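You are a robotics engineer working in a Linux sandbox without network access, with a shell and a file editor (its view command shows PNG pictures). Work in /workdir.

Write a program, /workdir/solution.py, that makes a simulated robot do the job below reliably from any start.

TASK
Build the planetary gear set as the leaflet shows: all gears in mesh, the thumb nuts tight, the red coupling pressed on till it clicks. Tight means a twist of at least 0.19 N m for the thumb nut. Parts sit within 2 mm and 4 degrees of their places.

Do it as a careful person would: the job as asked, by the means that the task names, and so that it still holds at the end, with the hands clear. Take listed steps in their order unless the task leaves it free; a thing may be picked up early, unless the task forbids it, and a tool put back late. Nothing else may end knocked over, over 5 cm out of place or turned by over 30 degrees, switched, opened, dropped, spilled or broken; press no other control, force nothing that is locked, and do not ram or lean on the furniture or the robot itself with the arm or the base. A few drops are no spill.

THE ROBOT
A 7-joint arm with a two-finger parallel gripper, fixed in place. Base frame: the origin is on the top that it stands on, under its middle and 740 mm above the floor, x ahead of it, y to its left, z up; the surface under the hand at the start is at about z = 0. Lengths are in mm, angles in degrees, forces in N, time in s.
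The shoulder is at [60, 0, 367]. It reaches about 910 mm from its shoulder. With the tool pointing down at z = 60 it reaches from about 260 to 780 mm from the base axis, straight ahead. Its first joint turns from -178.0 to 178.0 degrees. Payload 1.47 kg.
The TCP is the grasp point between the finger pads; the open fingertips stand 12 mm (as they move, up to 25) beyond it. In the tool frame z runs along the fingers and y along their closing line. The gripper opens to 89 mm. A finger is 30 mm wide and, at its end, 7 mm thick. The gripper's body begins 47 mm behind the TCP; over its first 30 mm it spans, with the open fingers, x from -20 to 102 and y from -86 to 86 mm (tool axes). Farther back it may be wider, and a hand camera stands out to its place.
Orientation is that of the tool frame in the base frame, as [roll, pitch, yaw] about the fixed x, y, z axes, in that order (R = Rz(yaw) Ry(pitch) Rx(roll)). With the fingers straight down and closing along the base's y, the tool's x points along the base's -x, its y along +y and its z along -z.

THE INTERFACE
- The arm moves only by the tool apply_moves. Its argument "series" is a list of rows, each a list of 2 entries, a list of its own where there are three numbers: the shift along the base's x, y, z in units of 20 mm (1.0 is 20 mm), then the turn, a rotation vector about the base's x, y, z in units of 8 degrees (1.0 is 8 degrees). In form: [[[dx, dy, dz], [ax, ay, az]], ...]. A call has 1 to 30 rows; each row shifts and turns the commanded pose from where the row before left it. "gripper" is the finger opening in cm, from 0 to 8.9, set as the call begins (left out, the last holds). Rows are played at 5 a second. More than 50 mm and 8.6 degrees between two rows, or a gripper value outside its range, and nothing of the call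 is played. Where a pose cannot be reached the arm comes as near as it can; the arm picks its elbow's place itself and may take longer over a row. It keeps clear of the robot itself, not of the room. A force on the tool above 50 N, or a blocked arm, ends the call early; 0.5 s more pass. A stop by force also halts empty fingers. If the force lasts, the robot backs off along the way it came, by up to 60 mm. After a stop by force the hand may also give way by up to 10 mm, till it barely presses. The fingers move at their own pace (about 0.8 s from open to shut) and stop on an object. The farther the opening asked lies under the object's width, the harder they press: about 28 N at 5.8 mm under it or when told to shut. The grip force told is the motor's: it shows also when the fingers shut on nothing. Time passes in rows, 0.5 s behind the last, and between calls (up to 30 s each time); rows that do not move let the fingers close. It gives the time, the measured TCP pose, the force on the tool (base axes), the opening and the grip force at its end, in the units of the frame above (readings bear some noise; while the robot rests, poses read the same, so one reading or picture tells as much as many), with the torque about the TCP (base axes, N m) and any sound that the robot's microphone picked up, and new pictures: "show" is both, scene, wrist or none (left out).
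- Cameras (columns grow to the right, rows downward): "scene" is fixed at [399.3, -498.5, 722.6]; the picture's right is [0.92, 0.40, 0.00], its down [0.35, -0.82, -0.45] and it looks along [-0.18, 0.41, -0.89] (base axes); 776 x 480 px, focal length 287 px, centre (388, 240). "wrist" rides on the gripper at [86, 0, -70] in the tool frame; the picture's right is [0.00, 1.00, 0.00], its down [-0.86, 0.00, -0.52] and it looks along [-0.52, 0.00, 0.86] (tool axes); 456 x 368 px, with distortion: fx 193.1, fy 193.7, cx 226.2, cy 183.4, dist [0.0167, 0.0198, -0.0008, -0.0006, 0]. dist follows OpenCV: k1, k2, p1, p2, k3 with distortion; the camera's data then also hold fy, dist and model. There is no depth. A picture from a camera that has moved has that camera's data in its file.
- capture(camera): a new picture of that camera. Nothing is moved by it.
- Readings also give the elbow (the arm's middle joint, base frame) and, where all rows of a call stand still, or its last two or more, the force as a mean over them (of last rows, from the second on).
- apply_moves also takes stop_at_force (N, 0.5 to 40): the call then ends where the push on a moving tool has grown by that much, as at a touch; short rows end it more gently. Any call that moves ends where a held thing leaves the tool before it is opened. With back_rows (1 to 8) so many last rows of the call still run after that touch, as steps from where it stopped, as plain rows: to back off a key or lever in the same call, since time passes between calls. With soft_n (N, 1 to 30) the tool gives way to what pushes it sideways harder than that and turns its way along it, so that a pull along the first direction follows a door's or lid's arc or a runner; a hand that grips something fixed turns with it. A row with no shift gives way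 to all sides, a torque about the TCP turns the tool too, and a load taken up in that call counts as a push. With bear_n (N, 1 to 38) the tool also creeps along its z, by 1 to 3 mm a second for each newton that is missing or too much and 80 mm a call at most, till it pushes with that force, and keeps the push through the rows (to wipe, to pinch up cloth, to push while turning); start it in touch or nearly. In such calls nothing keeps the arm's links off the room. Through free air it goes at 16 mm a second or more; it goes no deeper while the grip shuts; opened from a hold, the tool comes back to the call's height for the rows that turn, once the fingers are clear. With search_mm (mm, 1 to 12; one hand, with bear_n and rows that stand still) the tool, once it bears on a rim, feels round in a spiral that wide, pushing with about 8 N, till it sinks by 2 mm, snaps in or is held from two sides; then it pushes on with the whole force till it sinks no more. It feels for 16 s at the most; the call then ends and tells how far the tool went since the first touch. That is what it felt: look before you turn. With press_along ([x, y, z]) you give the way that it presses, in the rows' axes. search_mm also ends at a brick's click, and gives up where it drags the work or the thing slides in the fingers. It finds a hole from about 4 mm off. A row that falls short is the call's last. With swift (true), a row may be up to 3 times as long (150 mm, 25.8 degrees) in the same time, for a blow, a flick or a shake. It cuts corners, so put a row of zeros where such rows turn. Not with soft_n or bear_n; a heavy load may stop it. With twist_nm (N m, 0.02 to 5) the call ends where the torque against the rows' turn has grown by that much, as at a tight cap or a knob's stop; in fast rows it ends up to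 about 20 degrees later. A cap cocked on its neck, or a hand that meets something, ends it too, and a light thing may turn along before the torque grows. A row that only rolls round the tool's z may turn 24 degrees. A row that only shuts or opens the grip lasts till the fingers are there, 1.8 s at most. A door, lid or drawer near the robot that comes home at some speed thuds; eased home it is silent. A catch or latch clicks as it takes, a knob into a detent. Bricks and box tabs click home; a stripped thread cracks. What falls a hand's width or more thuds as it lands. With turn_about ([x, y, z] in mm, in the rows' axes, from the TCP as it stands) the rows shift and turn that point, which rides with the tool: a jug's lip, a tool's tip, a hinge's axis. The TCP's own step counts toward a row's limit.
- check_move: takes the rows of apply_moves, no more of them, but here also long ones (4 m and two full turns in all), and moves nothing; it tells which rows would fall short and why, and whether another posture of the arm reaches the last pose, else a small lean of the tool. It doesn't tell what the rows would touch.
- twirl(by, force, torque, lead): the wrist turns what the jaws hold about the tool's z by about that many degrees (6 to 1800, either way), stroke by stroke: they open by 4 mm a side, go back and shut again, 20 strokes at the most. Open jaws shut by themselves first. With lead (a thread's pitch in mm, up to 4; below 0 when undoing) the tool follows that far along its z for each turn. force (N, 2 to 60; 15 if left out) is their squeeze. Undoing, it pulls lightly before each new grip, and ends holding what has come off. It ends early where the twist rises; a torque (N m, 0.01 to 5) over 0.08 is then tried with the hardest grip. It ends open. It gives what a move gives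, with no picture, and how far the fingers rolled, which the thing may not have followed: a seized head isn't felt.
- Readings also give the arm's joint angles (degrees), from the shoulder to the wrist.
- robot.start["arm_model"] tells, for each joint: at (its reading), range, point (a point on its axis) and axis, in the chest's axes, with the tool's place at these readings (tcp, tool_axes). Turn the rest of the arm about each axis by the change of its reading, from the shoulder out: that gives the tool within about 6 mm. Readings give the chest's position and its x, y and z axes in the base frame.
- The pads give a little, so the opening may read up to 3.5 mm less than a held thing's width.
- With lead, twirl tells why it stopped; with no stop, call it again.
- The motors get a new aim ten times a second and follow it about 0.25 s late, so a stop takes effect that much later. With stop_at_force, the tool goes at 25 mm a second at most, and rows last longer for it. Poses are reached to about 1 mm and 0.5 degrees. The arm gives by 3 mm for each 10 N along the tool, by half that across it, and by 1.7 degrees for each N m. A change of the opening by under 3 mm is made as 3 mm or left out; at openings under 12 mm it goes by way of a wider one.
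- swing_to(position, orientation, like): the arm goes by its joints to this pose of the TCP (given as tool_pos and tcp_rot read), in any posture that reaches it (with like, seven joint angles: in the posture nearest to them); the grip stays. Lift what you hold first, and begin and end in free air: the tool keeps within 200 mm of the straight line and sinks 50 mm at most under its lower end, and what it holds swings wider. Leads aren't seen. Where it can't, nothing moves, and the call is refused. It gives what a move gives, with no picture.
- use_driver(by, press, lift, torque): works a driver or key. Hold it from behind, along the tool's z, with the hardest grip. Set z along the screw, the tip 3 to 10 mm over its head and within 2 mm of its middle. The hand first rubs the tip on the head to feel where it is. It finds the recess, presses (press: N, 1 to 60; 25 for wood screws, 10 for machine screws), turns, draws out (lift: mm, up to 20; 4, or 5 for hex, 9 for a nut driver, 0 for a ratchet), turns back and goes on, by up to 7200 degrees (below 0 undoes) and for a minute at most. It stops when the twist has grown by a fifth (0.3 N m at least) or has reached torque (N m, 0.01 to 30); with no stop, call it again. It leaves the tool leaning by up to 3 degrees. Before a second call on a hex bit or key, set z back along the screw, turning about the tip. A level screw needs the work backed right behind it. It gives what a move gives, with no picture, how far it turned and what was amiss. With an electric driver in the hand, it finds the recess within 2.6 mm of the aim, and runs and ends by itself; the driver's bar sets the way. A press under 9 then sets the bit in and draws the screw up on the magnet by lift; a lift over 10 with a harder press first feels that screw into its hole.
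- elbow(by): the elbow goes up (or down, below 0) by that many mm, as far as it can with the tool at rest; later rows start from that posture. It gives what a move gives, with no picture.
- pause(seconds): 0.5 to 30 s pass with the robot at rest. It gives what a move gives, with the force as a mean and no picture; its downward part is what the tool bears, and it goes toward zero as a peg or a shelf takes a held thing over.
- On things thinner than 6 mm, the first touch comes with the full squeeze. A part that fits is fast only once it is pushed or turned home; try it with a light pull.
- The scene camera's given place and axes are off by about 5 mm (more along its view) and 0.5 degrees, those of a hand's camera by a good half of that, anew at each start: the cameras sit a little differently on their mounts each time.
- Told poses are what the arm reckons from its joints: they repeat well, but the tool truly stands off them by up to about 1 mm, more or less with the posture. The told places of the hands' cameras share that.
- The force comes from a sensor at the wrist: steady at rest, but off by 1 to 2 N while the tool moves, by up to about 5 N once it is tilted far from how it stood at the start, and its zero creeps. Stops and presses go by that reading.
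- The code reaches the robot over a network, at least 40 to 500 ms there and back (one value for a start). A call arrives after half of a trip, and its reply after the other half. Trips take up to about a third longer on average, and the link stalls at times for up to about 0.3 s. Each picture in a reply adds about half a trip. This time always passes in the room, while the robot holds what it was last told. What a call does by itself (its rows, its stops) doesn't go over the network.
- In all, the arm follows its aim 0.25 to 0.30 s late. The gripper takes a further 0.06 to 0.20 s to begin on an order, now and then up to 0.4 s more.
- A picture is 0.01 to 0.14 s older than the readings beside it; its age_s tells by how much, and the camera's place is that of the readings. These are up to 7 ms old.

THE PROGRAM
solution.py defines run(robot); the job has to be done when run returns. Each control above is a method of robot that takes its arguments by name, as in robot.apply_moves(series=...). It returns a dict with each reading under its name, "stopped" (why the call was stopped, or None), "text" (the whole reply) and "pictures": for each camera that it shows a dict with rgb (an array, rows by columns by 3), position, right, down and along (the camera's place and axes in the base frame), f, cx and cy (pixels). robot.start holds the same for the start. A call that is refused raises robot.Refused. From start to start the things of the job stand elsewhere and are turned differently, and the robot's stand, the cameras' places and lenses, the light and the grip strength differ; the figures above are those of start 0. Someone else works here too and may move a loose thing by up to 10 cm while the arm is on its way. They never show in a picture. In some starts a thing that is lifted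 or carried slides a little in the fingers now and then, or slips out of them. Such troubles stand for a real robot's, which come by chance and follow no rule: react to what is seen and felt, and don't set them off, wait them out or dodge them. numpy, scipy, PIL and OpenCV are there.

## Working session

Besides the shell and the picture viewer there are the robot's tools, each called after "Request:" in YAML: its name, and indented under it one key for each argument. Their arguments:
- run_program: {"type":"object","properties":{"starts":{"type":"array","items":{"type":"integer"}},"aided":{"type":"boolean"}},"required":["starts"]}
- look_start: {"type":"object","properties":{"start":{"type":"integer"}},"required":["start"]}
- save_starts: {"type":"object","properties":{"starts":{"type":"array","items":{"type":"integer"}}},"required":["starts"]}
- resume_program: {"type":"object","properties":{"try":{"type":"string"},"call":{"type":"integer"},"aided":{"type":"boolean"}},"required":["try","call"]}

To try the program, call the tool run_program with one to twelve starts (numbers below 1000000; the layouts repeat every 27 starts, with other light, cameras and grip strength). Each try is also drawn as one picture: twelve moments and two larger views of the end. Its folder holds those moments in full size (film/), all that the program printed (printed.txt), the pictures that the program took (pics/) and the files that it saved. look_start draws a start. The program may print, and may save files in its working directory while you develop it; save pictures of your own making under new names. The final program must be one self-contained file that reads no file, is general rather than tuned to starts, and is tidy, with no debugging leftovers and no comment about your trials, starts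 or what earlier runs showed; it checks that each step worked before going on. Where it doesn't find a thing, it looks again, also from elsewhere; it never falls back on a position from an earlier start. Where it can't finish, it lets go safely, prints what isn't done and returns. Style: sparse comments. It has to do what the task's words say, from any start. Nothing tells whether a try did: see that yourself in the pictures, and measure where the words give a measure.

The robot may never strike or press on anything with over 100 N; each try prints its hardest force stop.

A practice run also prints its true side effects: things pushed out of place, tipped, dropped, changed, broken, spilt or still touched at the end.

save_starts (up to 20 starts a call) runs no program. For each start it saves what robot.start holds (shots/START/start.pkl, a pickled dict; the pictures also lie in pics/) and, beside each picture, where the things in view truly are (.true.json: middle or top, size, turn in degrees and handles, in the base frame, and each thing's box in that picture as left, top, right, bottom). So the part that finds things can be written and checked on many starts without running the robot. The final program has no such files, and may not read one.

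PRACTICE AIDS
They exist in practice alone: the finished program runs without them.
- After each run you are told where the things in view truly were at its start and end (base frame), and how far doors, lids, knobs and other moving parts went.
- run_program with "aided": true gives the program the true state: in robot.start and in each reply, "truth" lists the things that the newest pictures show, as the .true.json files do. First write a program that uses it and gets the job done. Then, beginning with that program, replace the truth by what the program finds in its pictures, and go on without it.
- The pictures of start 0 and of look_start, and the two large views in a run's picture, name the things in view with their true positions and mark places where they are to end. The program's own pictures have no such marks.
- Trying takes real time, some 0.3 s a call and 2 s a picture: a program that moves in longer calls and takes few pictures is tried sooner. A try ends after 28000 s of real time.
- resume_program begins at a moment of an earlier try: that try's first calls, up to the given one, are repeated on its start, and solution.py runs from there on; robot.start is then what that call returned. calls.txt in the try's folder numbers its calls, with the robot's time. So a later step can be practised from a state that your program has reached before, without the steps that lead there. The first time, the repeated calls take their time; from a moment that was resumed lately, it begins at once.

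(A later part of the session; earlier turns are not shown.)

```bash
cd /workdir; cat src/b_vision.py
```

```text
# ---------------------------------------------------------------- vision

def tip_reach(opening):
    """How far the fingertips stand beyond the TCP."""
    return float(np.sqrt(55.0 ** 2 - (opening / 2 - 9) ** 2) - 30)


def finger_boxes(opening, pad=0.0):
    """Corners of the fingers and their knuckles, in the tool frame."""
    y, z = opening / 2, tip_reach(opening)
    boxes = []
    for side in (-1, 1):
        for slices in ([(15, y, y + 7, z), (16, y, y + 13, z - 42)],
                       [(16, y, y + 20, z - 40), (20, y, y + 25, z - 52), (20, y + 10, 88, -50)]):
            boxes.append(np.array([[sx * (half + pad), side * edge, height + pad]
                                   for half, inner, outer, height in slices for sx in (-1, 1)
                                   for edge in (inner - pad, outer + pad)]))
    return boxes


class View:
    """A picture with its camera; tool and opening are given for the hand's camera."""

    def __init__(self, picture, mount=None, tool=None, opening=None):
        self.rgb = np.asarray(picture["rgb"])
        u, _, vt = np.linalg.svd(np.array([picture[k] for k in ("right", "down", "along")], float).T)
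        self.told = Pose(np.array(picture["position"], float), u @ vt)
        self.focal = np.array([picture["f"], picture.get("fy", picture["f"])])
        self.centre = np.array([picture["cx"], picture["cy"]])
        self.dist = np.array(picture.get("dist", np.zeros(5)), float)
        self.tool, self.opening = tool, opening
        self.remount(np.zeros(6) if mount is None else mount)

    def remount(self, mount):
        self.camera = self.told @ Pose(mount[:3], turn(mount[3:]))
        self.eye = self.camera.p

    def pixel(self, points):
        q = (points - self.eye) @ self.camera.R
        depth = np.maximum(q[..., 2], 1e-3)
        x, y = np.clip(q[..., 0] / depth, -3, 3), np.clip(q[..., 1] / depth, -3, 3)
        k1, k2, p1, p2, k3 = self.dist
        r = x * x + y * y
        gain = 1 + r * (k1 + r * (k2 + r * k3))
        bent = np.stack([x * gain + 2 * p1 * x * y + p2 * (r + 2 * x * x),
                         y * gain + 2 * p2 * x * y + p1 * (r + 2 * y * y)], -1)
        return bent * self.focal + self.centre

    @staticmethod
    def sample(image, pixels):
        flat = pixels.reshape(-1, 2).astype(np.float32)
        padded = np.vstack([flat, np.zeros((1024 - len(flat) % 1024, 2), np.float32)])
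        out = cv2.remap(image, padded.reshape(-1, 1024, 2), None, cv2.INTER_LINEAR)
        return out.reshape(len(padded), -1)[:len(flat)].reshape(pixels.shape[:-1] + image.shape[2:])

    @cached_property
    def clear(self):
        """1 where the hand is not in the picture."""
        mask = np.zeros(self.rgb.shape[:2], np.uint8)
        mask[3:-3, 3:-3] = 1
        if self.tool is not None:
            body = grid([21], [-60, 0, 60], [-47, -62])
            for box in finger_boxes(self.opening, 0.8) + [body]:
                hull = cv2.convexHull(self.pixel(self.tool(box)).round().astype(np.int32))
                cv2.fillConvexPoly(mask, hull, 0)
            mask[int(self.pixel(self.tool([20, 0, -47]))[1]) - 10:] = 0
        return mask.astype(np.float32)

    @cached_property
    def tones(self):
        return cv2.GaussianBlur(np.sqrt(self.rgb.astype(np.float32) / 255), (0, 0), 0.6)

    @cached_property
    def colours(self):
        """How much each pixel looks like each material, judged against the bench's own colour."""
        r, g, b = cv2.split(cv2.GaussianBlur(self.rgb.astype(np.float32), (0, 0), 0.7) + 4)
        light, red, warm = np.log((r + g + b) / 3), np.log(r / g), np.log((r + g) / 2 / b)
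        lit = (light > np.log(55)) & (self.clear > 0)
        # The bench is the warmest of the picture's large even areas.
        counts, bins = np.histogram(warm[lit & (abs(red - 0.08) < 0.15)], 80, (-0.15, 0.65))
        counts = np.convolve(counts, np.ones(7), "same")
        peaks = [k for k in range(80) if counts[k] == counts[max(k - 5, 0):k + 6].max()
                 and counts[k] >= 0.2 * counts.max()]
        bench = lit & (abs(warm - bins[peaks[-1]]) < 0.06)
        if bench.sum() < 200:
            return np.zeros((7,) + light.shape, np.float32)
        weight = bench.astype(np.float32)

        def beside(image):
            blur = lambda a: cv2.blur(cv2.blur(a, (31, 31)), (31, 31))
            return image - (blur(image * weight) + 0.02 * np.median(image[bench])) / (blur(weight) + 0.02)

        light, red, warm = beside(light), beside(red), beside(warm)
        blue = ramp(warm, -0.5, -0.75)
        vivid = ramp(warm, 0.12, 0.3)
        is_red = ramp(red, 0.55, 0.8)
        orange = ramp(red / np.maximum(warm, 0.1), 0.27, 0.42)
        dull = (1 - blue) * (1 - is_red) * (1 - vivid)
        grey = np.maximum(ramp(warm, -0.05, -0.13), ramp(light, -0.7, -1.0))
        glare = ramp(light, 0.25, 0.45)
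        return np.stack([
            dull * np.maximum(grey, glare), dull * grey * ramp(light, -0.05, -0.35),
            np.maximum(vivid * (1 - orange) * (1 - is_red), 0.7 * glare),
            np.maximum(vivid * orange * (1 - is_red), 0.7 * glare), is_red, blue,
            dull * (1 - np.maximum(grey, glare))]) * self.clear

    def looks_down_on(self, point):
        """Whether the sight is steep enough for the bench to be all around a part."""
        return unit(point - self.eye)[2] < -0.4

    def hide(self, points):
        """Leaves a convex thing out of the picture."""
        local = self.camera.inverse()(points)
        points = points[np.hypot(*local[:, :2].T) < 1.8 * local[:, 2]]
        if len(points):
            colours = self.colours
            cv2.fillConvexPoly(self.clear, cv2.convexHull(self.pixel(points).round().astype(np.int32)), 0)
            colours *= self.clear

    def edges(self, shape, pose):
        """The shape's visible edge points, with their pixels and normals in the picture."""
        rows = shape.outline(pose.inverse()(self.eye))
        points = pose(rows[:, :3])
        pixels = self.pixel(points)
        along = unit(self.pixel(points + 0.1 * rows[:, 3:] @ pose.R.T) - pixels)
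        seen = self.sample(self.clear, pixels) > 0.99
        return points[seen], pixels[seen], along[seen][:, ::-1] * (1, -1)

    def sharpness(self, pixels, normals):
        """Contrast across an edge less the contrast along it, from 0 to 1."""
        step = lambda d: np.linalg.norm(
            self.sample(self.tones, pixels + d) - self.sample(self.tones, pixels - d), axis=-1)
        contrast = np.maximum(step(0.8 * normals) - step(0.8 * normals[..., ::-1] * (1, -1)), 0)
        return contrast / (contrast + 0.05)

    def snap(self, pixels, normals, span):
        """Offsets along the normals to the nearest strong edges, and how far to trust them."""
        steps = np.arange(-span - 0.75, span + 0.76, 0.25)
        tones = self.sample(self.tones, pixels[:, None] + steps[:, None] * normals[:, None])
        slope, steps = np.linalg.norm(tones[:, 4:] - tones[:, :-4], axis=2), steps[2:-2]
        before, middle, after = slope[:, :-2], slope[:, 1:-1], slope[:, 2:]
        peaks = middle * ((middle >= before) & (middle > after))
        best = (peaks * np.exp(-0.7 * (steps[1:-1] / span) ** 2)).argmax(1)
        a, b, c, peak = (m[np.arange(len(best)), best] for m in (before, middle, after, peaks))
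        fine = np.clip((a - c) / np.minimum(a - 2 * b + c, -1e-9) / 8, -0.25, 0.25)
        return steps[1:-1][best] + fine, peak ** 2 / (peak ** 2 + 0.04 ** 2)


def edge_scores(views, shape, pose, shifts=np.zeros((1, 3)), least=25):
    total, count = np.zeros(len(shifts)), 0
    for view in views:
        points, _, normals = view.edges(shape, pose)
        pixels = view.pixel(points + shifts[:, None])
        total += (view.sharpness(pixels, normals) * view.sample(view.clear, pixels)).sum(1)
        count += len(points)
    return total / max(count, least)


def edge_search(views, shape, poses, shifts):
    scores = np.array([edge_scores(views, shape, pose, shifts) for pose in poses])
    i, j = np.unravel_index(scores.argmax(), scores.shape)
    return poses[i].moved(shifts[j])


def robust_step(slopes, offsets, trust, span, prior):
    """One weighted Gauss-Newton step for unknowns that are scaled to unit uncertainty."""
    step = np.zeros(len(prior))
    for _ in range(4):
        weight = trust / (1 + ((offsets - slopes @ step) / (span / 3)) ** 2)
        step = np.linalg.solve((slopes.T * weight) @ slopes + np.eye(len(prior)),
                               (slopes.T * weight) @ offsets - prior)
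    return step


def edge_fit(views, shape, pose, freedom, spans=(3, 2, 1.5, 1.5), pivot=(0, 0, 0)):
    """Draws a shape onto its edges. Freedom lists the likely shifts and turns, in rows of six."""
    freedom = np.array(freedom, float)
    lift = Pose(np.array(pivot, float))
    total = np.zeros(len(freedom))
    for span in spans:
        slopes, offsets, trust = [], [], []
        for view in views:
            points, pixels, normals = view.edges(shape, pose)
            arms = points - pose(lift.p)
            slopes.append(np.array([
                ((view.pixel(points + 0.01 * (f[:3] + np.cross(np.radians(f[3:]), arms))) - pixels)
                 * normals).sum(1) * 100 for f in freedom]).T)
            offset, weight = view.snap(pixels, normals, span)
            offsets.append(offset)
            trust.append(weight)
        step = robust_step(np.vstack(slopes), np.hstack(offsets), np.hstack(trust), span, total)
        total += step
        change = step @ freedom
        pose = (pose @ lift).moved(change[:3], change[3:]) @ lift.inverse()
    return pose


def freedom(x=0.0, y=0.0, z=0.0, roll=0.0, pitch=0.0, yaw=0.0, axes=EYE3):
    rows = np.diag([x, y, z, roll, pitch, yaw])
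    return (rows[rows.any(1)].reshape(-1, 3) @ axes.T).reshape(-1, 6)


def fit_mount(views, pose):
    """Finds how the hand's camera really sits, from pictures of the bare carrier."""
    shape = SHAPES["carrier"]
    scale = np.array([3, 3, 3, 0.4, 0.4, 0.4, 20, 20, 20])
    placed = lambda v: pose.moved([v[6], v[7], 0], [0, 0, v[8]])
    total = np.zeros(9)
    for span in (30, 4, 3, 2, 1.5, 1.5):
        slopes, offsets, trust = [], [], []
        for view in views:
            view.remount((total * scale)[:6])
            points, pixels, normals = view.edges(shape, placed(total * scale))
            points = placed(total * scale).inverse()(points)
            if total.any():
                offset, weight = view.snap(pixels, normals, span)
            else:
                alone = edge_search([view], shape, [pose], disc(18, 1.5))
                alone = edge_fit([view], shape, alone, freedom(3, 3, 3, yaw=3))
                offset, weight = ((view.pixel(alone(points)) - pixels) * normals).sum(1), np.ones(len(points))
            columns = []
            for nudged in (total + 0.01 * np.eye(9)) * scale:
                view.remount(nudged[:6])
                columns.append(((view.pixel(placed(nudged)(points)) - pixels) * normals).sum(1) * 100)
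            slopes.append(np.array(columns).T)
            offsets.append(offset)
            trust.append(weight)
        total += robust_step(np.vstack(slopes), np.hstack(offsets), np.hstack(trust), span, total)
    for view in views:
        view.remount((total * scale)[:6])
    return edge_scores(views, shape, placed(total * scale))[0], (total * scale)[:6], placed(total * scale)


def colour_scores(views, shape, pose, shifts):
    """How well each solid shows its colour, and how little of it there is all around."""
    centre = pose([0, 0, shape.height / 2])
    half = np.hypot(shape.radius, shape.height / 2) + 9
    ticks = np.linspace(-half, half, 45)
    band = np.ones((2 * int(round(2.5 / (ticks[1] - ticks[0]))) + 1,) * 2, np.uint8)
    band = band if band.size > 1 else np.ones((3, 3), np.uint8)
    local = pose.inverse()
    total, weights = np.zeros(len(shifts)), np.zeros(len(shifts))
    for view in views:
        distance = np.linalg.norm(centre - view.eye)
        sight = (centre - view.eye) / distance
        if not view.looks_down_on(centre) or view.sample(view.clear, view.pixel(centre)) < 0.5:
            continue
        right = unit(np.cross(sight, [0.01, 0.02, 1]))
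        points = centre + grid(ticks, ticks) @ np.array([right, np.cross(sight, right)])
        depth, which, normal = shape.cast(local(view.eye), (points - view.eye) @ pose.R)
        hit = np.isfinite(depth)
        grown = cv2.dilate(hit.reshape(45, 45).astype(np.uint8), band)
        around = (cv2.dilate(grown, band) > grown).ravel()
        colour = shape.solids[which, 6].astype(int)
        rise = (normal @ pose.R.T)[:, 2]
        # Steep steel faces mirror the bench.
        solid = hit & normal.any(1) & ((rise > 0.5) | (colour != STEEL))
        if not solid.any():
            continue
        slide = (view.pixel(centre + shifts) - view.pixel(centre))[:, None]

        def share(image, chosen):
            pixels = view.pixel(points[chosen]) + slide
            seen = view.sample(view.clear, pixels).sum(1)
            return view.sample(image, pixels).sum(1) / np.maximum(seen, 1), seen / chosen.sum()

        inside, area = 0.0, 0.0
        for k in np.unique(which[solid]):
            chosen = solid & (which == k)
            value, seen = share(view.colours[int(shape.solids[k, 6])], chosen)
            inside, area = inside + value * seen * chosen.sum() ** 0.5, area + seen * chosen.sum() ** 0.5
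        outside, seen = share(view.colours[np.bincount(colour[solid]).argmax()], around)
        weight = seen ** 3 / distance ** 2
        total += weight * (inside / np.maximum(area, 1e-6) - outside * (1 + (20 < pose.lean < 160)))
        weights += weight
    return total / (weights + 0.15 / 300 ** 2)


def bench_share(views, points, colour=BENCH):
    """In what share of the views that show them the points have this colour behind them."""
    shown, seen = np.zeros(len(points)), np.zeros(len(points))
    for view in views:
        pixels = view.pixel(points)
        weight = (np.maximum(view.eye[2] - points[:, 2], 0) / np.linalg.norm(view.eye - points, axis=1)) ** 3
        shown += weight * view.sample(view.colours[colour], pixels)
        seen += weight * view.sample(view.clear, pixels)
    return shown / (seen + 1e-3), seen


def best_fit(views, kind, spot, lean, foot):
    """The place and heading near a spot at which a part's colours fit best."""
    shape, shifts = SHAPES[kind], disc(21 if lean % 180 else 9, 3)
    poses = [Pose(UP * foot, spin(heading) @ turn([0, lean, 0]))
             for heading in (np.arange(0, 360, 20) if lean % 180 else [0])]
    poses = [pose.moved((spot - Thing(kind, pose).middle) * (1, 1, 0)) for pose in poses]
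    scores = np.array([colour_scores(views, shape, pose, shifts) for pose in poses])
    i, j = np.unravel_index(scores.argmax(), scores.shape)
    pose, shifts = poses[i].moved(shifts[j]), disc(3, 1)
    scores = colour_scores(views, shape, pose, shifts)
    return Thing(kind, pose.moved(shifts[scores.argmax()]), float(scores.max()))


def plan_peaks(views, colour, z, radius, centre, half, bore):
    """Spots where a disc of this colour at this height stands out from its surroundings."""
    step = 3.0 if radius < 30 else 5.0
    ticks = np.arange(-half, half, step)
    points = grid(ticks + centre[0], ticks + centre[1], [z])
    share, _ = bench_share(views, points, colour)
    reach = np.arange(-((radius + 16) // step), (radius + 16) // step + 1) * step
    r = np.hypot(*np.meshgrid(reach, reach))
    inner = (r <= radius) & (r >= bore)
    outer = ((r > radius + 6) & (r < radius + 16)) | (r < bore - 6)
    response = cv2.filter2D(share.reshape(len(ticks), -1), -1, inner / inner.sum() - outer / outer.sum())
    peaks = np.flatnonzero((response == cv2.dilate(response, np.ones((9, 9), np.uint8))) & (response > 0.12))
    return points[peaks[np.argsort(-response.ravel()[peaks])]] * (1, 1, 0)


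def detect(views, kind, centre, plausible):
    """Rated candidates for a kind of part on the bench, in each way that it can rest."""
    solids = SHAPES[kind].solids
    _, _, radius, _, top, bore, colour, _ = solids[solids[:, 2].argmax()]
    spots = [spot for spot in plan_peaks(views, int(colour), top, radius, centre, 520, bore * (bore > 20))
             if plausible(spot, radius)][:8 + 4 * COUNTS[kind]]
    found = []
    for lean, foot in RESTS[kind]:
        fits = [best_fit(nearest(views, spot), kind, spot, lean, foot) for spot in spots]
        fits = sorted((fit for fit in fits if fit.score > 0.3), key=lambda fit: -fit.score)
        found += [appraise(nearest(views, fit.middle), fit, 2.5) for fit in fits[:COUNTS[kind] + 3]]
    return found


def nearest(views, point):
    showing = [view for view in views if view.sample(view.clear, view.pixel(point)) > 0.5]
    return sorted(showing, key=lambda view: np.linalg.norm(view.eye - point))[:4]


def spun(pose, angles):
    return [pose @ Pose(np.zeros(3), spin(angle)) for angle in angles]


def appraise(views, thing, reach):
    """Draws a resting part onto its edges and rates it by both its edges and its colours."""
    if not views:
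        return Thing(thing.kind, thing.pose)
    shape, period, middle = thing.shape, PERIODS.get(thing.kind), thing.middle
    poses = spun(thing.pose, np.arange(0, period, min(period / 8, 4)) if period else [0])
    if thing.lying:
        poses = [Pose(middle, spin(a)) @ pose.moved(-middle) for pose in poses[::2] for a in (-10, -5, 0, 5, 10)]
    pose = edge_search(views, shape, poses, disc(reach, max(reach / 6, 0.75)))
    pose = edge_fit(views, shape, pose, freedom(1.5, 1.5, yaw=3 if thing.lying or period else 0),
                    (2, 1.5, 1.5), thing.pose.inverse()(middle))
    score = edge_scores(views, shape, pose) + colour_scores(views, shape, pose, np.zeros((1, 3)))
    return Thing(thing.kind, pose, float(score[0]))


def hold_fits(view, held):
    """Two guesses at a held part's pose in the tool frame: near the last one, and slid or swivelled."""
    tool, shape, pose = view.tool, held.shape, view.tool @ held.pose
    axes = spin(bearing(tool.R[:, 1]) + 90)
    pivot = held.pose.inverse()([0, 0, 18])
    shifts = lambda along, z: grid(np.arange(-along, along + 0.5), [-1, 0, 1], z) @ axes.T

    def swivelled(poses, angles, axis):
        centre = pose(pivot)
        return [Pose(centre, turn(tool.R[:, axis] * angle)) @ each.moved(-centre) for each in poses for angle in angles]

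    if held.kind == "ring":
        # The pads settle between its teeth, and its far side droops.
        free = freedom(1, 0.5, 0.4, 1.5, 1.5, 1, axes)
        drooping = swivelled(spun(pose, np.arange(-4.2, 4.3, 1.05)), (-3, -1.5, 0, 1.5, 3), 0)
        pose = edge_search([view], shape, drooping, shifts(4, [0]))
    else:
        pivot = UP * np.clip(pivot[2], 0, shape.height)
        free = freedom(0.7, 0.6, 0.5, 0.5, 1.5, 2 * (held.kind in PERIODS), axes)
        free = free if pose.lean < 20 else free[:5]
    slid = edge_search([view], shape, swivelled([pose], range(-24, 25, 4), 1), shifts(1, np.arange(-14, 2)))
    return [tool.inverse() @ edge_fit([view], shape, start, free * (1, 1, gain, 1, 1, 1), pivot=pivot)
            for start, gain in ((pose, 1), (slid, 3))]


# How many guesses are kept, how much the edges are blurred and how far the guesses are then varied.
HUNT_ROUNDS = [(4000, 2.5, 2.5), (2000, 2.5, 2), (1000, 2, 1.6), (600, 1.6, 1.3), (300, 1.3, 1), (150, 1, 0.7), (100, 1, 0)]


def strange_edges(view, known):
    """The edges that the known things do not explain, as vectors of twice their normal's angle."""
    gx, gy = (cv2.Sobel(view.tones, -1, k, 1 - k) / 8 for k in (1, 0))
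    doubled = np.dstack([(gx * gx - gy * gy).sum(2), (2 * gx * gy).sum(2)])
    weight = cv2.erode(view.clear, np.ones((3, 3)))
    for thing in known:
        _, pixels, normals = view.edges(among(thing, known), thing.pose)
        ends = pixels[:, None] + normals[:, None, ::-1] * [[2.5, -2.5], [-2.5, 2.5]]
        cv2.polylines(weight, (16 * ends).round().astype(np.int32), False, 0.3, 2, shift=4)
    return doubled * (weight / (np.linalg.norm(doubled, axis=2) + 0.025 ** 2))[..., None]


def among(thing, known):
    """A thing's shape, partly hidden by its neighbours."""
    shape = thing.shape
    for other in known:
        if other is not thing and level_gap(other.middle, thing.middle) < 130:
            shape = shape.behind(other.shape, thing.pose.inverse() @ other.pose)
    return shape


class Hunt:
    """Finds a part that has come to rest anyhow near a spot, by sifting and varying random poses."""

    def __init__(self, views, kind, spot, known):
        self.views, self.kind, self.spot = views, kind, spot * (1, 1, 0)
        self.known = [thing for thing in known if level_gap(thing.middle, spot) < 260]
        for view in views:
            view.hide(PLATE + (4, 0, -3))
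        self.edges = [strange_edges(view, self.known) for view in views]
        shape = SHAPES[kind]
        self.middle = UP * shape.height / 2
        self.core = spread(shape.skin, 41) - self.middle
        colour = int(shape.solids[shape.solids[:, 2].argmax(), 6])
        self.colours = [view.colours[colour] if colour > DARK else view.clear - view.colours[BENCH] for view in views]
        eyes = self.middle + polar(180, np.arange(0, 181, 10))[:, [1, 2, 0]]
        self.outlines = np.array([spread(shape.outline(eye), 41) for eye in eyes]) - [*self.middle, 0, 0, 0]
        eye, ticks = self.spot + UP * 1e4, np.arange(-200, 200, 2.0)
        rays = grid(ticks, ticks, [-1e4])
        depths = [thing.shape.cast(thing.pose.inverse()(eye), rays @ thing.pose.R)[0] for thing in self.known]
        relief = 1e4 * (1 - np.min(depths + [np.ones(len(rays))], 0)).reshape(len(ticks), -1)
        self.relief = cv2.erode(relief.astype(np.float32), np.ones((3, 3)))

    @staticmethod
    def frames(axes, toward):
        across = unit(toward - (toward * axes).sum(1, keepdims=True) * axes)
        return np.stack([across, np.cross(axes, across), axes], 1)

    def sunk(self, middles, axes):
        """How deep these poses lie in the bench or the known things."""
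        points = self.core @ self.frames(axes, UP) + middles[:, None]
        return (View.sample(self.relief, (points - self.spot)[..., 1::-1] / 2 + 100) - points[..., 2]).max(1)

    def rate(self, middles, axes, fields):
        scores = np.zeros(len(middles))
        for view, doubled, colour in zip(self.views, fields, self.colours):
            toward = unit(view.eye - middles)
            frames = self.frames(axes, toward)
            angles = np.degrees(np.arccos(np.clip((toward * axes).sum(1), -1, 1)))
            rows = self.outlines[np.rint(angles / 10).astype(int)]
            points = rows[..., :3] @ frames + middles[:, None]
            pixels = view.pixel(points)
            x, y = np.moveaxis(view.pixel(points + 0.1 * rows[..., 3:] @ frames) - pixels, -1, 0)
            a, b = np.moveaxis(view.sample(doubled, pixels), -1, 0)
            scores += ((a * (y * y - x * x) - 2 * b * x * y) / (x * x + y * y + 1e-9)).mean(1)
            scores += 0.3 * view.sample(colour, view.pixel(self.core[::4] @ frames + middles[:, None])).mean(1)
        sunk = self.sunk(middles, axes)
        faults = 0.15 * (ramp(sunk, 2, 8) + ramp(sunk, -16, -26)) + self.ruled_out(middles, axes)
        return scores / len(self.views) - faults

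    def ruled_out(self, middles, axes):
        """Poses inside a known part of the same kind or the robot's pedestal, and those of a wide part upside down."""
        taken = [thing.gaps(middles) == 0 for thing in self.known if thing.kind == self.kind]
        taken += [level_gap(middles, 0) < PEDESTAL + 6]
        return np.any(taken + [(axes[:, 2] < 0) & (self.kind in ("ring", "cover"))], 0)

    def guesses(self):
        count = 160000
        middles = self.spot + polar(110 * RANDOM.random(count) ** 0.75, 360 * RANDOM.random(count))
        axes = unit(RANDOM.normal(size=(count, 3)) + 1.5 * UP * (self.kind in ("ring", "cover")))
        middles[:, 2] += self.sunk(middles, axes) + np.maximum(RANDOM.uniform(-20, 15, count), 0)
        middles, axes = middles[:, None], axes[:, None]
        for keep, blur, step in HUNT_ROUNDS:
            fields = [cv2.GaussianBlur(edges, (0, 0), blur) * (1 + blur ** 2) ** 0.5 for edges in self.edges]
            fields = [each / np.maximum(np.linalg.norm(each, axis=2, keepdims=True), 1) for each in fields]
            chunks = zip(*(np.array_split(each.reshape(-1, 3), 40) for each in (middles, axes)))
            scores = np.hstack([self.rate(*chunk, fields) for chunk in chunks]).reshape(len(middles), -1)
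            best = np.argsort(-scores.max(1))[:keep]
            middles, axes = (each[best, scores[best].argmax(1), None] for each in (middles, axes))
            noise = step * RANDOM.normal(size=(2, keep, min(24000 // keep, 60), 3))
            noise[:, :, :2] = 0
            middles, axes = middles + noise[0], unit(axes + noise[1] / np.linalg.norm(self.core, axis=1).max())
            axes[:, 1::6] *= -1
        return middles[:, 0], axes[:, 0]

    def refine(self, middle, axis):
        pose = Pose(middle, tilting(axis)) @ Pose(-self.middle)
        shape, period = among(Thing(self.kind, pose), self.known), PERIODS.get(self.kind)
        turns = np.arange(0, period, min(period / 8, 4)) if period else [0]
        pose = edge_search(self.views, shape, spun(pose, turns), grid(*[(-1, 0, 1)] * 3))
        pose = edge_fit(self.views, shape, pose, freedom(1, 1, 1, 3, 3, 2 * bool(period), pose.R),
                        (2, 1.5, 1.5), self.middle)
        thing = Thing(self.kind, pose, stray=True)
        whole = sum(len(view.edges(thing.shape, pose)[0]) for view in self.views)
        scores = edge_scores(self.views, among(thing, self.known), pose, least=25 + 0.6 * whole)
        thing.score = float((scores - self.ruled_out(pose([self.middle]), pose.axis[None]))[0])
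        return thing

    def best(self):
        distinct = []
        for middle, axis in zip(*self.guesses()):
            if all(np.linalg.norm(middle - other) > 4 or axis @ way < 0.94 for other, way in distinct):
                distinct.append((middle, axis))
        return max((self.refine(*guess) for guess in distinct[:10]), key=lambda thing: thing.score)


def carrier_spot(view):
    """The likeliest place of a large dark thing with bench around it, and its rating."""
    ticks, reach = np.arange(-800, 800, 8.0), np.arange(-128, 129, 8.0)
    points, r = grid(ticks, ticks, [10]), np.hypot(*np.meshgrid(reach, reach))
    pixels = view.pixel(points)

    def share(colour, zone, least):
        mean = lambda image: cv2.filter2D(view.sample(image, pixels).reshape(len(ticks), -1), -1, zone / zone.sum())
        return (mean(view.colours[colour]) / np.maximum(mean(view.clear), least)).ravel()

    scores = share(DARK, r < 68, 0.7) * share(BENCH, (r > 100) & (r < 128), 0.6)
    scores *= abs(np.hypot(*points[:, :2].T) - 540) < 240
    return float(scores.max()), points[scores.argmax()] * (1, 1, 0)
```

```bash
cd /workdir; cat src/d_plan.py
```

```text
# ---------------------------------------------------------------- the work place

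def hand_boxes(opening):
    """Low and high corners of boxes around the hand, in the tool frame; the six of the fingers first."""
    y, z = opening / 2, tip_reach(opening)
    finger = [(15, y + 7.5, z - 9, z), (15, y + 13.5, z - 38, z - 9), (16, y + 22, z - 55, z - 38)]
    boxes = [[(-x, min(side * y, side * out), top), (x, max(side * y, side * out), tip)]
             for x, out, top, tip in finger for side in (-1, 1)]
    rest = [(-22, 22, max(y + 47, 64), -85, -30), (-34, 40, 64, -140, -45), (-60, -30, 36, -114, -66),
            (74, 114, 26, -94, -51), (38, 80, 14, -117, -78), (-48, 48, 48, -200, -140),
            (-122, 50, 75, -300, -200)]
    return np.array(boxes + [[(x0, -half, z0), (x1, half, z1)] for x0, x1, half, z0, z1 in rest])


def corners(boxes):
    return np.vstack([grid(*box.T) for box in boxes])


def box_gap(pose, boxes, points):
    """The least distance between boxes and points, up to 25 mm."""
    local, least = (points - pose.p) @ pose.R, 25.0
    for low, high in boxes:
        near = local[(local[:, 2] > low[2] - least) & (local[:, 2] < high[2] + least)]
        if len(near):
            outside = np.maximum(np.maximum(low - near, near - high), 0)
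            least = min(least, float(np.sqrt(np.einsum("ij,ij->i", outside, outside).min())))
    return least


def stand_points():
    """The robot's own plate, pedestal and column."""
    plate = PLATE[(PLATE[:, 2] == 100) | (abs(PLATE[:, 0]) > 136) | (abs(PLATE[:, 1] - 42.5) > 170)]
    angles = np.arange(0, 360, 5.0)
    return np.vstack([plate] + [polar(PEDESTAL, angles, z) for z in range(0, 65, 8)]
                     + [polar(65, angles, z) + (60, 0, 0) for z in range(100, 400, 20)])


def leaflet_points():
    """The leaflet's stand, with its foot along x and its face leaning back along y."""
    points = grid(np.arange(-210, 211, 7.0), np.arange(0, 197, 7.0), np.arange(0, 267, 7.0))
    x, y, z = points.T
    return points[(y > 0.51 * z - 4) & (y < 197 - 0.22 * z) & ((y < 0.51 * z + 3) | (abs(x) == 210))]


# The height of each part's foot: when it is home, where the hand lets go of it,
# up to which it is caught and cannot fall, and just clear of what it fits into.
HEIGHTS = {"ring": (22, 24.8, 29.5, 32), "bush": (7, 7, 13.3, 19), "pin": (5, 5, 13.2, 19),
           "planet": (22, 22, 48, 60), "sun": (13, 13, 21, 32), "cover": (48, 48, 62, 87),
           "nut": (53, 60, 62.5, 70), "coupling": (69.3, 73, 76, 87)}
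MAP_TICKS = np.arange(-960, 960, 4.0)
# Ratings of what is seen, and how crisp the edges of a part are from close by if it rests as supposed.
SURE, DOUBTFUL, STRAY = 0.95, 0.62, 0.36
CRISP = {"pin": 0.29, "sun": 0.29, "planet": 0.43}


def seat_spot(kind, index):
    spots = {"pin": PIN_SPOTS, "planet": PIN_SPOTS, "nut": POST_SPOTS}.get(kind, np.zeros((1, 3)))
    return spots[index] + UP * HEIGHTS[kind][0]


class Site:
    """The bench, the carrier, the parts built onto it (in its frame) and the loose parts."""

    def __init__(self, carrier):
        self.carrier, self.built, self.loose, self.racks, self.dismissed = carrier, [], [], [], []
        self.stand, self.leaflet, self.bumps, self.hints = stand_points(), np.zeros((0, 3)), [], []
        self.margins = np.full((len(MAP_TICKS),) * 2, 99, np.float32)

    def assembly(self, without=None):
        shape = SHAPES["carrier"]
        for part in self.built:
            shape = shape if part is without else shape.plus(part.shape, part.pose)
        return shape

    def seat(self, kind, index=0):
        """Where a part belongs in the carrier's frame; gears are turned so as to mesh."""
        yaw, way = 0.0, bearing(PIN_SPOTS[index])
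        if kind in ("planet", "sun"):
            yaw = way + (self.built[0].pose.yaw - way) * TEETH["ring"] / TEETH["planet"]
        if kind == "sun":
            yaw = way + (180 - (yaw - way - 180) * TEETH["planet"]) / TEETH["sun"]
        return Pose(seat_spot(kind, index), spin(yaw))

    def open_steps(self):
        fitted = lambda kind, index: any(part.kind == kind and level_gap(part.pose.p, seat_spot(kind, index)) < 1
                                         for part in self.built)
        return [step for step in STEPS if not fitted(*step)]

    def doubts(self, thing):
        """How often a part was expected like this and was not there."""
        return sum(other.kind == thing.kind and level_gap(other.middle, thing.middle) < 8
                   and abs(other.pose.lean - thing.pose.lean) < 20 for other in self.dismissed)

    def wanted(self, kind):
        return COUNTS[kind] - sum(part.kind == kind for part in self.built)

    def count(self, kind, least=0.0):
        return sum(thing.kind == kind and thing.score > least for thing in self.loose)

    def things(self):
        """All that is known to be on the bench, in the base frame."""
        built = [Thing(part.kind, self.carrier @ part.pose) for part in self.built]
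        return [Thing("carrier", self.carrier)] + built + self.racks + self.loose

    def obstacles(self, without=(), near=None):
        points = np.vstack([self.stand, self.leaflet] + self.bumps
                           + [thing.skin for thing in self.things() if thing not in without])
        return points if near is None else points[level_gap(points, near) < 400]

    def margin(self, points):
        """How far the points lie inside the bare bench; below zero over its edge or a strange thing."""
        return View.sample(self.margins, (points[..., 1::-1] - MAP_TICKS[0]) / 4)

    def vacant(self, spot, but=None):
        return (all(other is but or level_gap(other.skin, spot).min() > 7 for other in self.loose)
                and (level_gap(self.leaflet, spot) > 14).all())

    def footprint(self, inside, *outsides):
        """Where on the map some points fall best on a strange thing and others on the bench, and how well."""
        def best(centres, yaws):
            share = lambda zone, yaw: ramp(self.margin(centres[:, None] + zone @ spin(yaw).T), -6, 6).mean(1)
            scores = np.array([(1 - share(inside, yaw)) * np.prod([share(zone, yaw) for zone in outsides], 0)
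                               for yaw in yaws])
            i, j = np.unravel_index(scores.argmax(), scores.shape)
            return centres[j], yaws[i], scores[i, j]

        centre, yaw, _ = best(unit(self.carrier.p) * 480 + disc(450, 10), np.arange(0, 360, 5.0))
        centre, yaw, score = best(centre + disc(16, 1.5), yaw + np.arange(-5, 5.1, 0.5))
        return Pose(centre, spin(yaw)), score

    def find_furniture(self, views):
        """Places the leaflet, whose drawings must not be taken for parts, and the rack."""
        row = lambda half, *ys: grid(np.linspace(-half, half, 10), ys, [0])
        pose, score = self.footprint(row(200, 6, 50, 120), row(200, -6, -14), grid([-245, -222, 222, 245], [8], [0]))
        if score > 0.6:
            self.leaflet = pose(leaflet_points() - (0, 5, 0))
            for view in views:
                view.hide(self.leaflet[self.leaflet[:, 2] > 15])
        pose, _ = self.footprint(row(90, -12, 0, 12), row(90, -28), row(90, 28), grid([-110, 110], [-30, 0, 30], [0]))
        shape = SHAPES["rack"]
        pose = edge_search(views, shape, spun(pose, range(-6, 7)), disc(12, 1.5))
        pose = edge_fit(views, shape, pose, freedom(2, 2, yaw=1))
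        if edge_scores(views, shape, pose)[0] > 0.4:
            self.racks = [Thing("rack", pose)]

    def survey(self, views):
        """Maps the bare bench and finds the parts that are still wanted."""
        points = grid(MAP_TICKS, MAP_TICKS, [0])
        bare = np.max([view.sample(view.colours[BENCH], view.pixel(points))
                       * (level_gap(points, view.eye) < 2.5 * view.eye[2]) for view in views], 0) > 0.6
        bare = cv2.morphologyEx(bare.reshape(self.margins.shape).astype(np.uint8), cv2.MORPH_OPEN, np.ones((3, 3)))

        def draw_margins(things):
            known = np.zeros_like(bare)
            for thing in things:
                known[tuple(np.clip((thing.skin[:, :2].T - MAP_TICKS[0] + 2) // 4, 0, len(known) - 1).astype(int))] = 1
            image = cv2.medianBlur(bare | cv2.dilate(known, np.ones((5, 5))), 3)
            self.margins = 4 * (cv2.distanceTransform(image, cv2.DIST_L2, 3)
                                - cv2.distanceTransform(1 - image, cv2.DIST_L2, 3))

        def bench_around(spot, radius):
            return float((self.margin(spot + polar(radius, np.arange(0, 360, 10.0))) > 0).mean())

        def plausible(spot, radius):
            aside = np.cross(unit(self.carrier.p), spot)[2]
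            on_carrier = abs(self.carrier.inverse()(spot)[:2]).max() < 72
            return abs(aside) < 420 and not on_carrier and self.vacant(spot) and bench_around(spot, radius + 22) > 0.3

        def missing(kind):
            return self.count(kind) < self.wanted(kind)

        self.loose = []
        draw_margins([Thing("carrier", self.carrier)])
        self.find_furniture(views)
        for least in (SURE, DOUBTFUL):
            draw_margins(self.things())
            found = [thing for kind in filter(missing, COUNTS)
                     for thing in detect(views, kind, unit(self.carrier.p) * 500, plausible)]
            for thing in found:
                reach = level_gap(thing.skin, thing.middle).max()
                hemmed = max(0.8 - bench_around(thing.middle, reach + 10), 0)
                thing.score -= 0.05 + hemmed if thing.lying else hemmed * (least < SURE)
                thing.score -= 0.3 * self.doubts(thing)
            for thing in sorted(found, key=lambda thing: -thing.score):
                if thing.score > least and missing(thing.kind) and self.vacant(thing.middle):
                    self.loose.append(thing)
        self.hints = sorted((thing for thing in found if self.vacant(thing.middle)), key=lambda thing: -thing.score)
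        draw_margins(self.things())


# ---------------------------------------------------------------- planning

# Where a part can be gripped from the sides, best first: the width, and from where to where along its axis.
BARRELS = {"ring": [(15.7, 0, 14)], "bush": [(24, 7.5, 14.4), (18, 0, 7.5)], "pin": [(12, 17, 48), (20, 9, 16.2)],
           "planet": [(22, 14, 24.6), (42, 0, 14)], "sun": [(12, 25, 67.5), (34, 10, 24)], "cover": [(30, 6, 17.6)],
           "nut": [(25, 13, 23.4), (14, 0, 12)], "coupling": [(28, 0, 19.6)]}
# Where it can be gripped by two flat faces: their radius and their heights.
FACES = {"bush": [(9, 0, 15)], "pin": [(4.5, 0, 50)], "planet": [(11, 0, 25), (20, 0, 14)],
         "sun": [(4.5, 0, 69), (16, 10, 24)], "cover": [(45, 0, 6)], "nut": [(7, 0, 24)], "coupling": [(13, 0, 26)]}
# How far above its foot the fingertips have to stay while it is fitted.
CLEAR = {"ring": 0.7, "bush": 8.5, "pin": 33, "planet": 15.4, "sun": 37, "cover": 9.6, "nut": 9, "coupling": 5}
# From what lean it still falls upright.
TIPPING = {"bush": 20, "planet": 25, "cover": 40, "nut": 10, "coupling": 25}
RING_WALL = 56.8
# The cost of a hold that can slide a part but not lift it.
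SLIDING = 1000
TURNS = np.array([spin(angle) for angle in range(0, 360, 10)])


@dataclass
class Hold:
    """A part's attitude in the tool frame, with the places that its foot can have there."""
    width: float
    R: np.ndarray
    feet: np.ndarray
    costs: np.ndarray


@dataclass
class Grasp:
    tool: Pose
    hover: Pose
    held: Pose
    width: float
    opening: float
    cost: float


def hand_bottom(attitude, opening):
    """The height of the hand's lowest point from the TCP, with a margin for its body."""
    heights = corners(hand_boxes(opening)) @ attitude[2]
    return min(heights[:16].min(), heights[16:].min() - 3)


def hand_gaps(boxes, points, feet, most):
    """The distance between boxes and points that are given from a part's foot, for each place of that foot."""
    least = np.full(len(feet), most)
    for low, high in boxes:
        near = points[((points > low - most - feet.max(0)) & (points < high + most - feet.min(0))).all(1)]
        squares = 0
        for k in range(3):
            values, index = np.unique(feet[:, k], return_inverse=True)
            local = (near[:, k] + values[:, None]).astype(np.float32)
            squares = squares + (np.maximum(np.maximum(low[k] - local, local - high[k]), 0) ** 2)[index]
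        least = np.minimum(least, np.sqrt(squares.min(1, initial=most ** 2)))
    return least


def let_down(R, lean):
    """The hand's attitude that gives a lean to a part whose attitude in the tool frame is R."""
    axis = FINGERS_DOWN @ R[:, 2]
    way = int(abs(axis[1]) > 0.7)
    attitude = turn(polar(wrap(lean - np.degrees(np.arctan2(axis[way], axis[2]))), 90 * way + 90)) @ FINGERS_DOWN
    return attitude if lean else turn(np.degrees(np.cross(attitude @ R[:, 2], UP))) @ attitude


def let_go_costs(kind, R, width, feet):
    """For each lean at which a held part can be let go, the cost of that and of what it settles into."""
    leans = {lean: 0.6 * lean + 6 * bool(lean) for lean in range(0, TIPPING.get(kind, 0) + 1, 5)}
    leans.update({lean: max(40 + 0.5 * lean, 1.3 * lean - 32) for lean, _ in RESTS[kind] if lean})
    leans.update({100: 95} if 90 in leans else {})
    for lean in {*leans, *(-lean for lean in leans)}:
        attitude = let_down(R, lean)
        tilt = Pose(0, -attitude).lean
        if tilt < 66:
            fall = feet @ attitude[2] + (SHAPES[kind].skin @ (attitude @ R)[2]).min() - hand_bottom(attitude, width + 6)
            most, spare = (7, 0) if lean or kind in TIPPING else (0, 0.15 * tilt)
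            costs = leans[abs(lean)] + 0.1 * tilt + 0.5 * max(tilt - 45, 0) + 3 * np.maximum(fall + spare, 0)
            yield lean, np.where(fall < most, costs, np.inf)


def contacts(kind):
    """Ways to put a part between the pads: width, attitude in the tool frame, middle points of contact and cost."""
    for rank, (width, first, last) in enumerate(BARRELS[kind]):
        for swivel, side in product(range(-180, 180, 5), (RING_WALL, -RING_WALL) if kind == "ring" else (0,)):
            yield width, FINGERS_DOWN @ turn([0, swivel, 0]), grid([0], [side], np.arange(first, last, 0.5)), 8 * rank
    for (radius, first, last), side in product(FACES.get(kind, ()), (90, -90)):
        yield last - first, turn([side, 0, 0]), disc(radius, 2) + UP * (first + last) / 2, 25


@cache
def holds(kind):
    """All holds that bite well enough and from which the part can be set down."""
    found, skin = [], SHAPES[kind].skin
    for width, R, spots, cost in contacts(kind):
        reach, centre = tip_reach(width), spots.mean(0)
        span = np.linalg.norm(spots - centre, axis=1).max()
        xs, depths = np.arange(-60, 61, 2.5), centre[2] - CLEAR[kind] + np.arange(-60, 60) * 1.3
        feet = grid(xs[abs(xs) < span + 13], [0], reach - depths[(depths > -span) & (depths < 24)]) - R @ centre
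        x, _, z = np.moveaxis(spots @ R.T + feet[:, None], -1, 0)
        bitten = (abs(x) < 13.5) & (z < reach + 0.01) & (z > reach - 32)
        bite = np.minimum(bitten.sum(1) / 2, 30)
        x, depth = ((bitten * each).sum(1) / np.maximum(bitten.sum(1), 1) for each in (x, reach - z))
        tips = hand_bottom(R.T, width) - feet @ R[:, 2]
        fits = (R[2, 2] < -0.93) & (tips > CLEAR[kind] - 0.1) & (cost == 0)
        # Held near the pads' edge, the bush gets past the posts.
        aside = 10 * (kind == "bush") * fits
        costs = (cost + 15 * ~fits + 2.5 * np.maximum(12 - bite, 0) - 0.2 * bite + 0.3 * abs(x - aside)
                 + 2 * np.maximum(abs(x) - 10, 0) + 2 * np.maximum(6 - depth, 0) - 0.02 * depth
                 + SLIDING * (kind == "ring") * ((R[2, 2] > -0.999) | (bite < 10.5)))
        costs += np.min([each for _, each in let_go_costs(kind, R, width, feet)] + [np.inf + 0 * costs], 0)
        good = np.isfinite(costs) & (bite >= 5) & (depth > 2)
        if good.any() and kind != "ring":
            good[good] = hand_gaps(hand_boxes(width + 1.6), skin @ R.T, feet[good], 1.0) > 0.5
        if good.any():
            found.append(Hold(width, R, feet[good], costs[good]))
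    return found


class Planner:
    def __init__(self, arm, site):
        self.arm, self.site = arm, site

    def reach_cost(self, tool):
        spare, roll = self.arm.spare_reach(tool), abs(wrap(heading_of(tool) - self.arm.azimuth(tool.p)))
        if not 8 < spare < 488 or roll > 145:
            return np.inf
        sideways = np.cross(polar(1, self.arm.azimuth(tool.p)), tool.axis)[2]
        return 0.5 * max(30 - spare, 0) + 0.3 * max(spare - 440, 0) + 0.06 * roll + 15 * abs(sideways)

    def room_cost(self, tools, opening, obstacles):
        boxes = hand_boxes(opening)
        gap = min(box_gap(tool, boxes, obstacles) for tool in tools)
        if gap < 1:
            return np.inf
        points = tools[0](corners(boxes))
        overhang = np.maximum(8 - self.site.margin(points) - 0.4 * points[:, 2], 0)
        return 3 * max(8 - gap, 0) + min(1.5 * overhang[:48].max(), 30) + min(0.3 * overhang[48:].max(), 25)

    def attitudes(self, thing):
        """The holds on a part with the hand's attitudes for them and their least costs, cheapest first."""
        axis = thing.pose.axis
        frames = tilting(axis) @ spin(bearing(axis) if thing.lying else self.arm.azimuth(thing.middle)) @ TURNS
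        options = []
        for hold in holds(thing.kind):
            hands = frames @ hold.R.T
            tilts, slants = np.degrees(np.arccos(np.clip(-hands[:, 2, 2], -1, 1))), abs(hands[:, 2, 1])
            steady = (hands * self.arm.pose.R).sum((1, 2)) > 2.989
            costs = 0.25 * tilts + 4 * (tilts > 2) + 40 * slants - 4 * steady
            options += [(costs[k] + hold.costs.min(), costs[k], hold, hands[k]) for k in np.flatnonzero(tilts < 63)]
        return sorted(options, key=lambda option: option[0])

    def grasps(self, thing, without=(), count=6, bound=SLIDING / 2):
        """The best few grasps that are in reach and clear of everything else."""
        obstacles, foot, found = self.site.obstacles([thing, *without], thing.middle), thing.pose.p, []
        close = obstacles[(level_gap(obstacles, thing.middle) < thing.shape.radius + 45) & (obstacles[:, 2] < 100)]
        top = max(thing.skin[:, 2].max(), close[:, 2].max(initial=0) * thing.stray)
        for least, cost, hold, R in self.attitudes(thing):
            if least > bound:
                break
            costs = hold.costs + cost + self.reach_cost(Pose(foot - R @ hold.feet[hold.costs.argmin()], R))
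            good = (costs < bound) & (foot[2] - hold.feet @ R[2] + hand_bottom(R, hold.width) > 0.5)
            if not good.any():
                continue
            fingers = np.vstack([hand_boxes(hold.width + extra)[:4] for extra in (0, 4)])
            gaps = hand_gaps(fingers, (close - foot) @ R, hold.feet[good], 5.0)
            best = np.argmin(costs[good] - 3 * gaps + 1e6 * (gaps < 1))
            if gaps[best] < 1:
                continue
            held = Pose(hold.feet[good][best], hold.R)
            tool = Pose(foot - R @ held.p, R)
            back = -tool.axis * max(top + 14 - tool([0, 0, 25])[2], 30) / -tool.axis[2]
            path = [tool.moved(back * share) for share in (0, 0.25, 0.5, 1)]
            path += [path[3].moved(UP * z) for z in (30, 60) if self.arm.radius(tool.p) < 330]
            cost, extra = min((self.room_cost(path, hold.width + extra, obstacles) + cost, extra)
                              for extra, cost in ((14, 0), (7, 8), (4, 25)))
            cost += costs[good][best]
            if cost < bound and np.isfinite(self.reach_cost(path[3])):
                found.append(Grasp(tool, path[3], held, hold.width, hold.width + extra, cost))
                found = sorted(found, key=lambda grasp: grasp.cost)[:count]
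                bound = found[-1].cost if len(found) == count else bound
        return found

    def lookouts(self, spot):
        """Free poses of the hand from which its camera sees a spot from five well spread directions."""
        obstacles, options = self.site.obstacles(near=spot), []
        floor = max(obstacles[(level_gap(obstacles, spot) < 60) & (obstacles[:, 2] < 99), 2].max(initial=0) + 25, 75)
        boxes = hand_boxes(89)
        for roll, tilt, distance in product(range(-135, 136, 45), range(-30, 46, 15), (70, 95, 125, 160)):
            tool = hand_pose(spot, self.arm.azimuth(spot) + roll, tilt)
            tool = tool.moved(-tool.R @ (30, 0, distance))
            way, points = unit(tool([86, 0, -70]) - spot), tool(corners(boxes))
            cost = 0.3 * self.reach_cost(tool) + 0.15 * distance + 0.1 * abs(tilt) + 200 * max(0.8 - way[2], 0)
            cost += 0.3 * max((30 - self.site.margin(points) - 0.4 * points[:, 2]).max(), 0)
            if np.isfinite(cost) and points[:, 2].min() > floor and box_gap(tool, boxes, obstacles) > 15:
                options.append((tool, way, cost))
        chosen = []
        apart = lambda way: min([40] + [np.degrees(np.arccos(min(way @ other, 1))) for _, other, _ in chosen])
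        while options and len(chosen) < 5:
            chosen.append(options.pop(int(np.argmax([apart(way) - cost for _, way, cost in options]))))
        return sorted((tool for tool, _, _ in chosen), key=lambda tool: wrap(heading_of(tool) - self.arm.azimuth(spot)))

    def fitting(self, held, width, seat):
        """The best pose of the hand for putting the held part onto its seat, as a turn about the seat's axis."""
        if held.pose.lean < 158:
            return None
        step = PERIODS[held.kind] if held.kind in ("planet", "sun", "cover") else 4
        obstacles, best = self.site.obstacles(near=seat.p), (np.inf, None)
        lift = UP * (4 if held.kind == "ring" else 0.5)
        for angle in np.arange(0, 360, step):
            tool = spun(seat, [angle])[0] @ held.pose.inverse()
            cost = self.reach_cost(tool) + 0.02 * np.linalg.norm(turn_between(tool.R, self.arm.pose.R))
            if cost < best[0]:
                tools = [tool.moved(lift + UP * height) for height in (0, 4, 12)]
                cost += self.room_cost(tools, width + 6, obstacles) + self.room_cost(tools[1:], width + 6, obstacles)
                best = min(best, (cost, angle), key=lambda pair: pair[0])
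        return best[1]

    @staticmethod
    def rest_pose(held, width, lean, spot, heading):
        """The hand's pose that sets the held part on a spot with a given lean."""
        tool = Pose(np.zeros(3), spin(heading) @ let_down(held.pose.R, lean))
        part = Thing(held.kind, tool @ held.pose)
        return tool.moved((spot - part.middle) * (1, 1, 0) - UP * min(part.skin[:, 2].min(), hand_bottom(tool.R, width)))

    def resting_place(self, held, width, shunned, reachable):
        """The lean, a bare spot away from a shunned one, and the hand's heading for setting a part down."""
        arm, obstacles, centre = self.arm, self.site.obstacles(), self.site.carrier.p
        spots = np.vstack([polar(radius, arm.azimuth(centre) + np.arange(-45, 46, 3.0)) for radius in range(310, 660, 20)])
        spots += arm.shoulder * (1, 1, 0)
        low = obstacles[obstacles[:, 2] < 70][::3]
        room = np.minimum(self.site.margin(spots), [level_gap(low, spot).min() for spot in spots])
        costs = 0.03 * level_gap(spots, centre) + 0.02 * level_gap(spots, arm.pose.p)
        costs += 60 * (level_gap(spots, arm.pose.p) < 50)
        if shunned is not None:
            costs += np.maximum(250 - level_gap(spots, shunned), 0)
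        leans = sorted(let_go_costs(held.kind, held.pose.R, width, held.pose.p[None]), key=lambda option: option[1][0])
        best, place, tries = np.inf, None, 0
        for lean, (extra,) in leans:
            # A part that does not end upright has to lie so that the next grasp can raise it.
            lying = abs(lean) > 60
            spare = room - max(held.shape.radius, held.shape.height / 2 * lying)
            options = [(extra + costs[k] + 0.8 * max(45 - spare[k], 0), k, roll)
                       for k in np.flatnonzero(spare > 10) for roll in range(-135, 136, 27)]
            for cost, k, roll in sorted(options, key=lambda option: option[0] + 60 * lying * RANDOM.random()):
                if cost >= best or (place and tries > 40):
                    continue
                option = (lean, spots[k], arm.azimuth(spots[k]) + roll)
                tool = self.rest_pose(held, width, *option)
                cost += self.reach_cost(tool)
                cost += self.room_cost([tool], width + 12, obstacles) if cost < best else 0
                if cost < best and lying:
                    tries += 1
                    again = self.grasps(Thing(held.kind, tool @ held.pose).settled(), count=1, bound=min(best - cost, 250))
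                    cost += again[0].cost if again else 250
                if cost < best and reachable(tool):
                    best, place = cost, option
        if place is None:
            raise Trouble(f"there is no free spot for the {held.kind}")
        return place

    def nudge(self, thing):
        """A pose of the shut fingers on top of a part, and a shift that draws it out of its corner."""
        obstacles, skin, middle = self.site.obstacles([thing], thing.middle), thing.skin, thing.middle
        obstacles = obstacles[(level_gap(obstacles, middle) < 90) | (obstacles[:, 2] > 45)]
        walls, tools = obstacles[obstacles[:, 2] > skin[:, 2].min() + 3], []
        for roll, x, y in product(range(-135, 136, 15), (-12, 0, 12), (-6, 0, 6)):
            tool = hand_pose(middle, self.arm.azimuth(middle) + roll)
            tool = tool.moved(tool.R @ (x, y, 0))
            under = skin[(abs(tool.inverse()(skin)[:, :2]) < (14, 8)).all(1), 2]
            if len(under) and np.isfinite(self.reach_cost(tool)):
                tool.p[2] = under.max() + tip_reach(5)
                tools.append((0.5 * np.hypot(x, y) + self.room_cost([tool], 5, obstacles), tool))
        tools = [pair for pair in sorted(tools, key=lambda pair: pair[0]) if np.isfinite(pair[0])][:30]
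        roomy = lambda shift: level_gap(walls, middle + shift).min(initial=60) + 8 * RANDOM.random()
        for shift in sorted(polar(22, np.arange(0, 360, 20)), key=roomy, reverse=True):
            for _, tool in tools:
                if np.isfinite(self.room_cost([tool.moved(shift * k / 3) for k in (1, 2, 3)], 5, obstacles)):
                    return tool, shift
        return None

    def drag(self, ring):
        """A short way along which the ring can slide into easy reach."""
        obstacles, options = self.site.obstacles([ring], ring.middle), []
        for angle, length in product(range(0, 360, 15), range(25, 130, 10)):
            shift = polar(length, angle)
            way = ring.middle + np.linspace(0.2, 1, 5)[:, None] * shift
            gap = min(self.site.margin(way).min(), min(level_gap(obstacles, spot).min() for spot in way)) - 65
            if 240 < self.arm.radius(way[-1]) < 745 and gap > 2:
                options.append((0.2 * length + max(20 - gap, 0), shift))
        return min(options, key=lambda option: option[0])[1] if options else None
```

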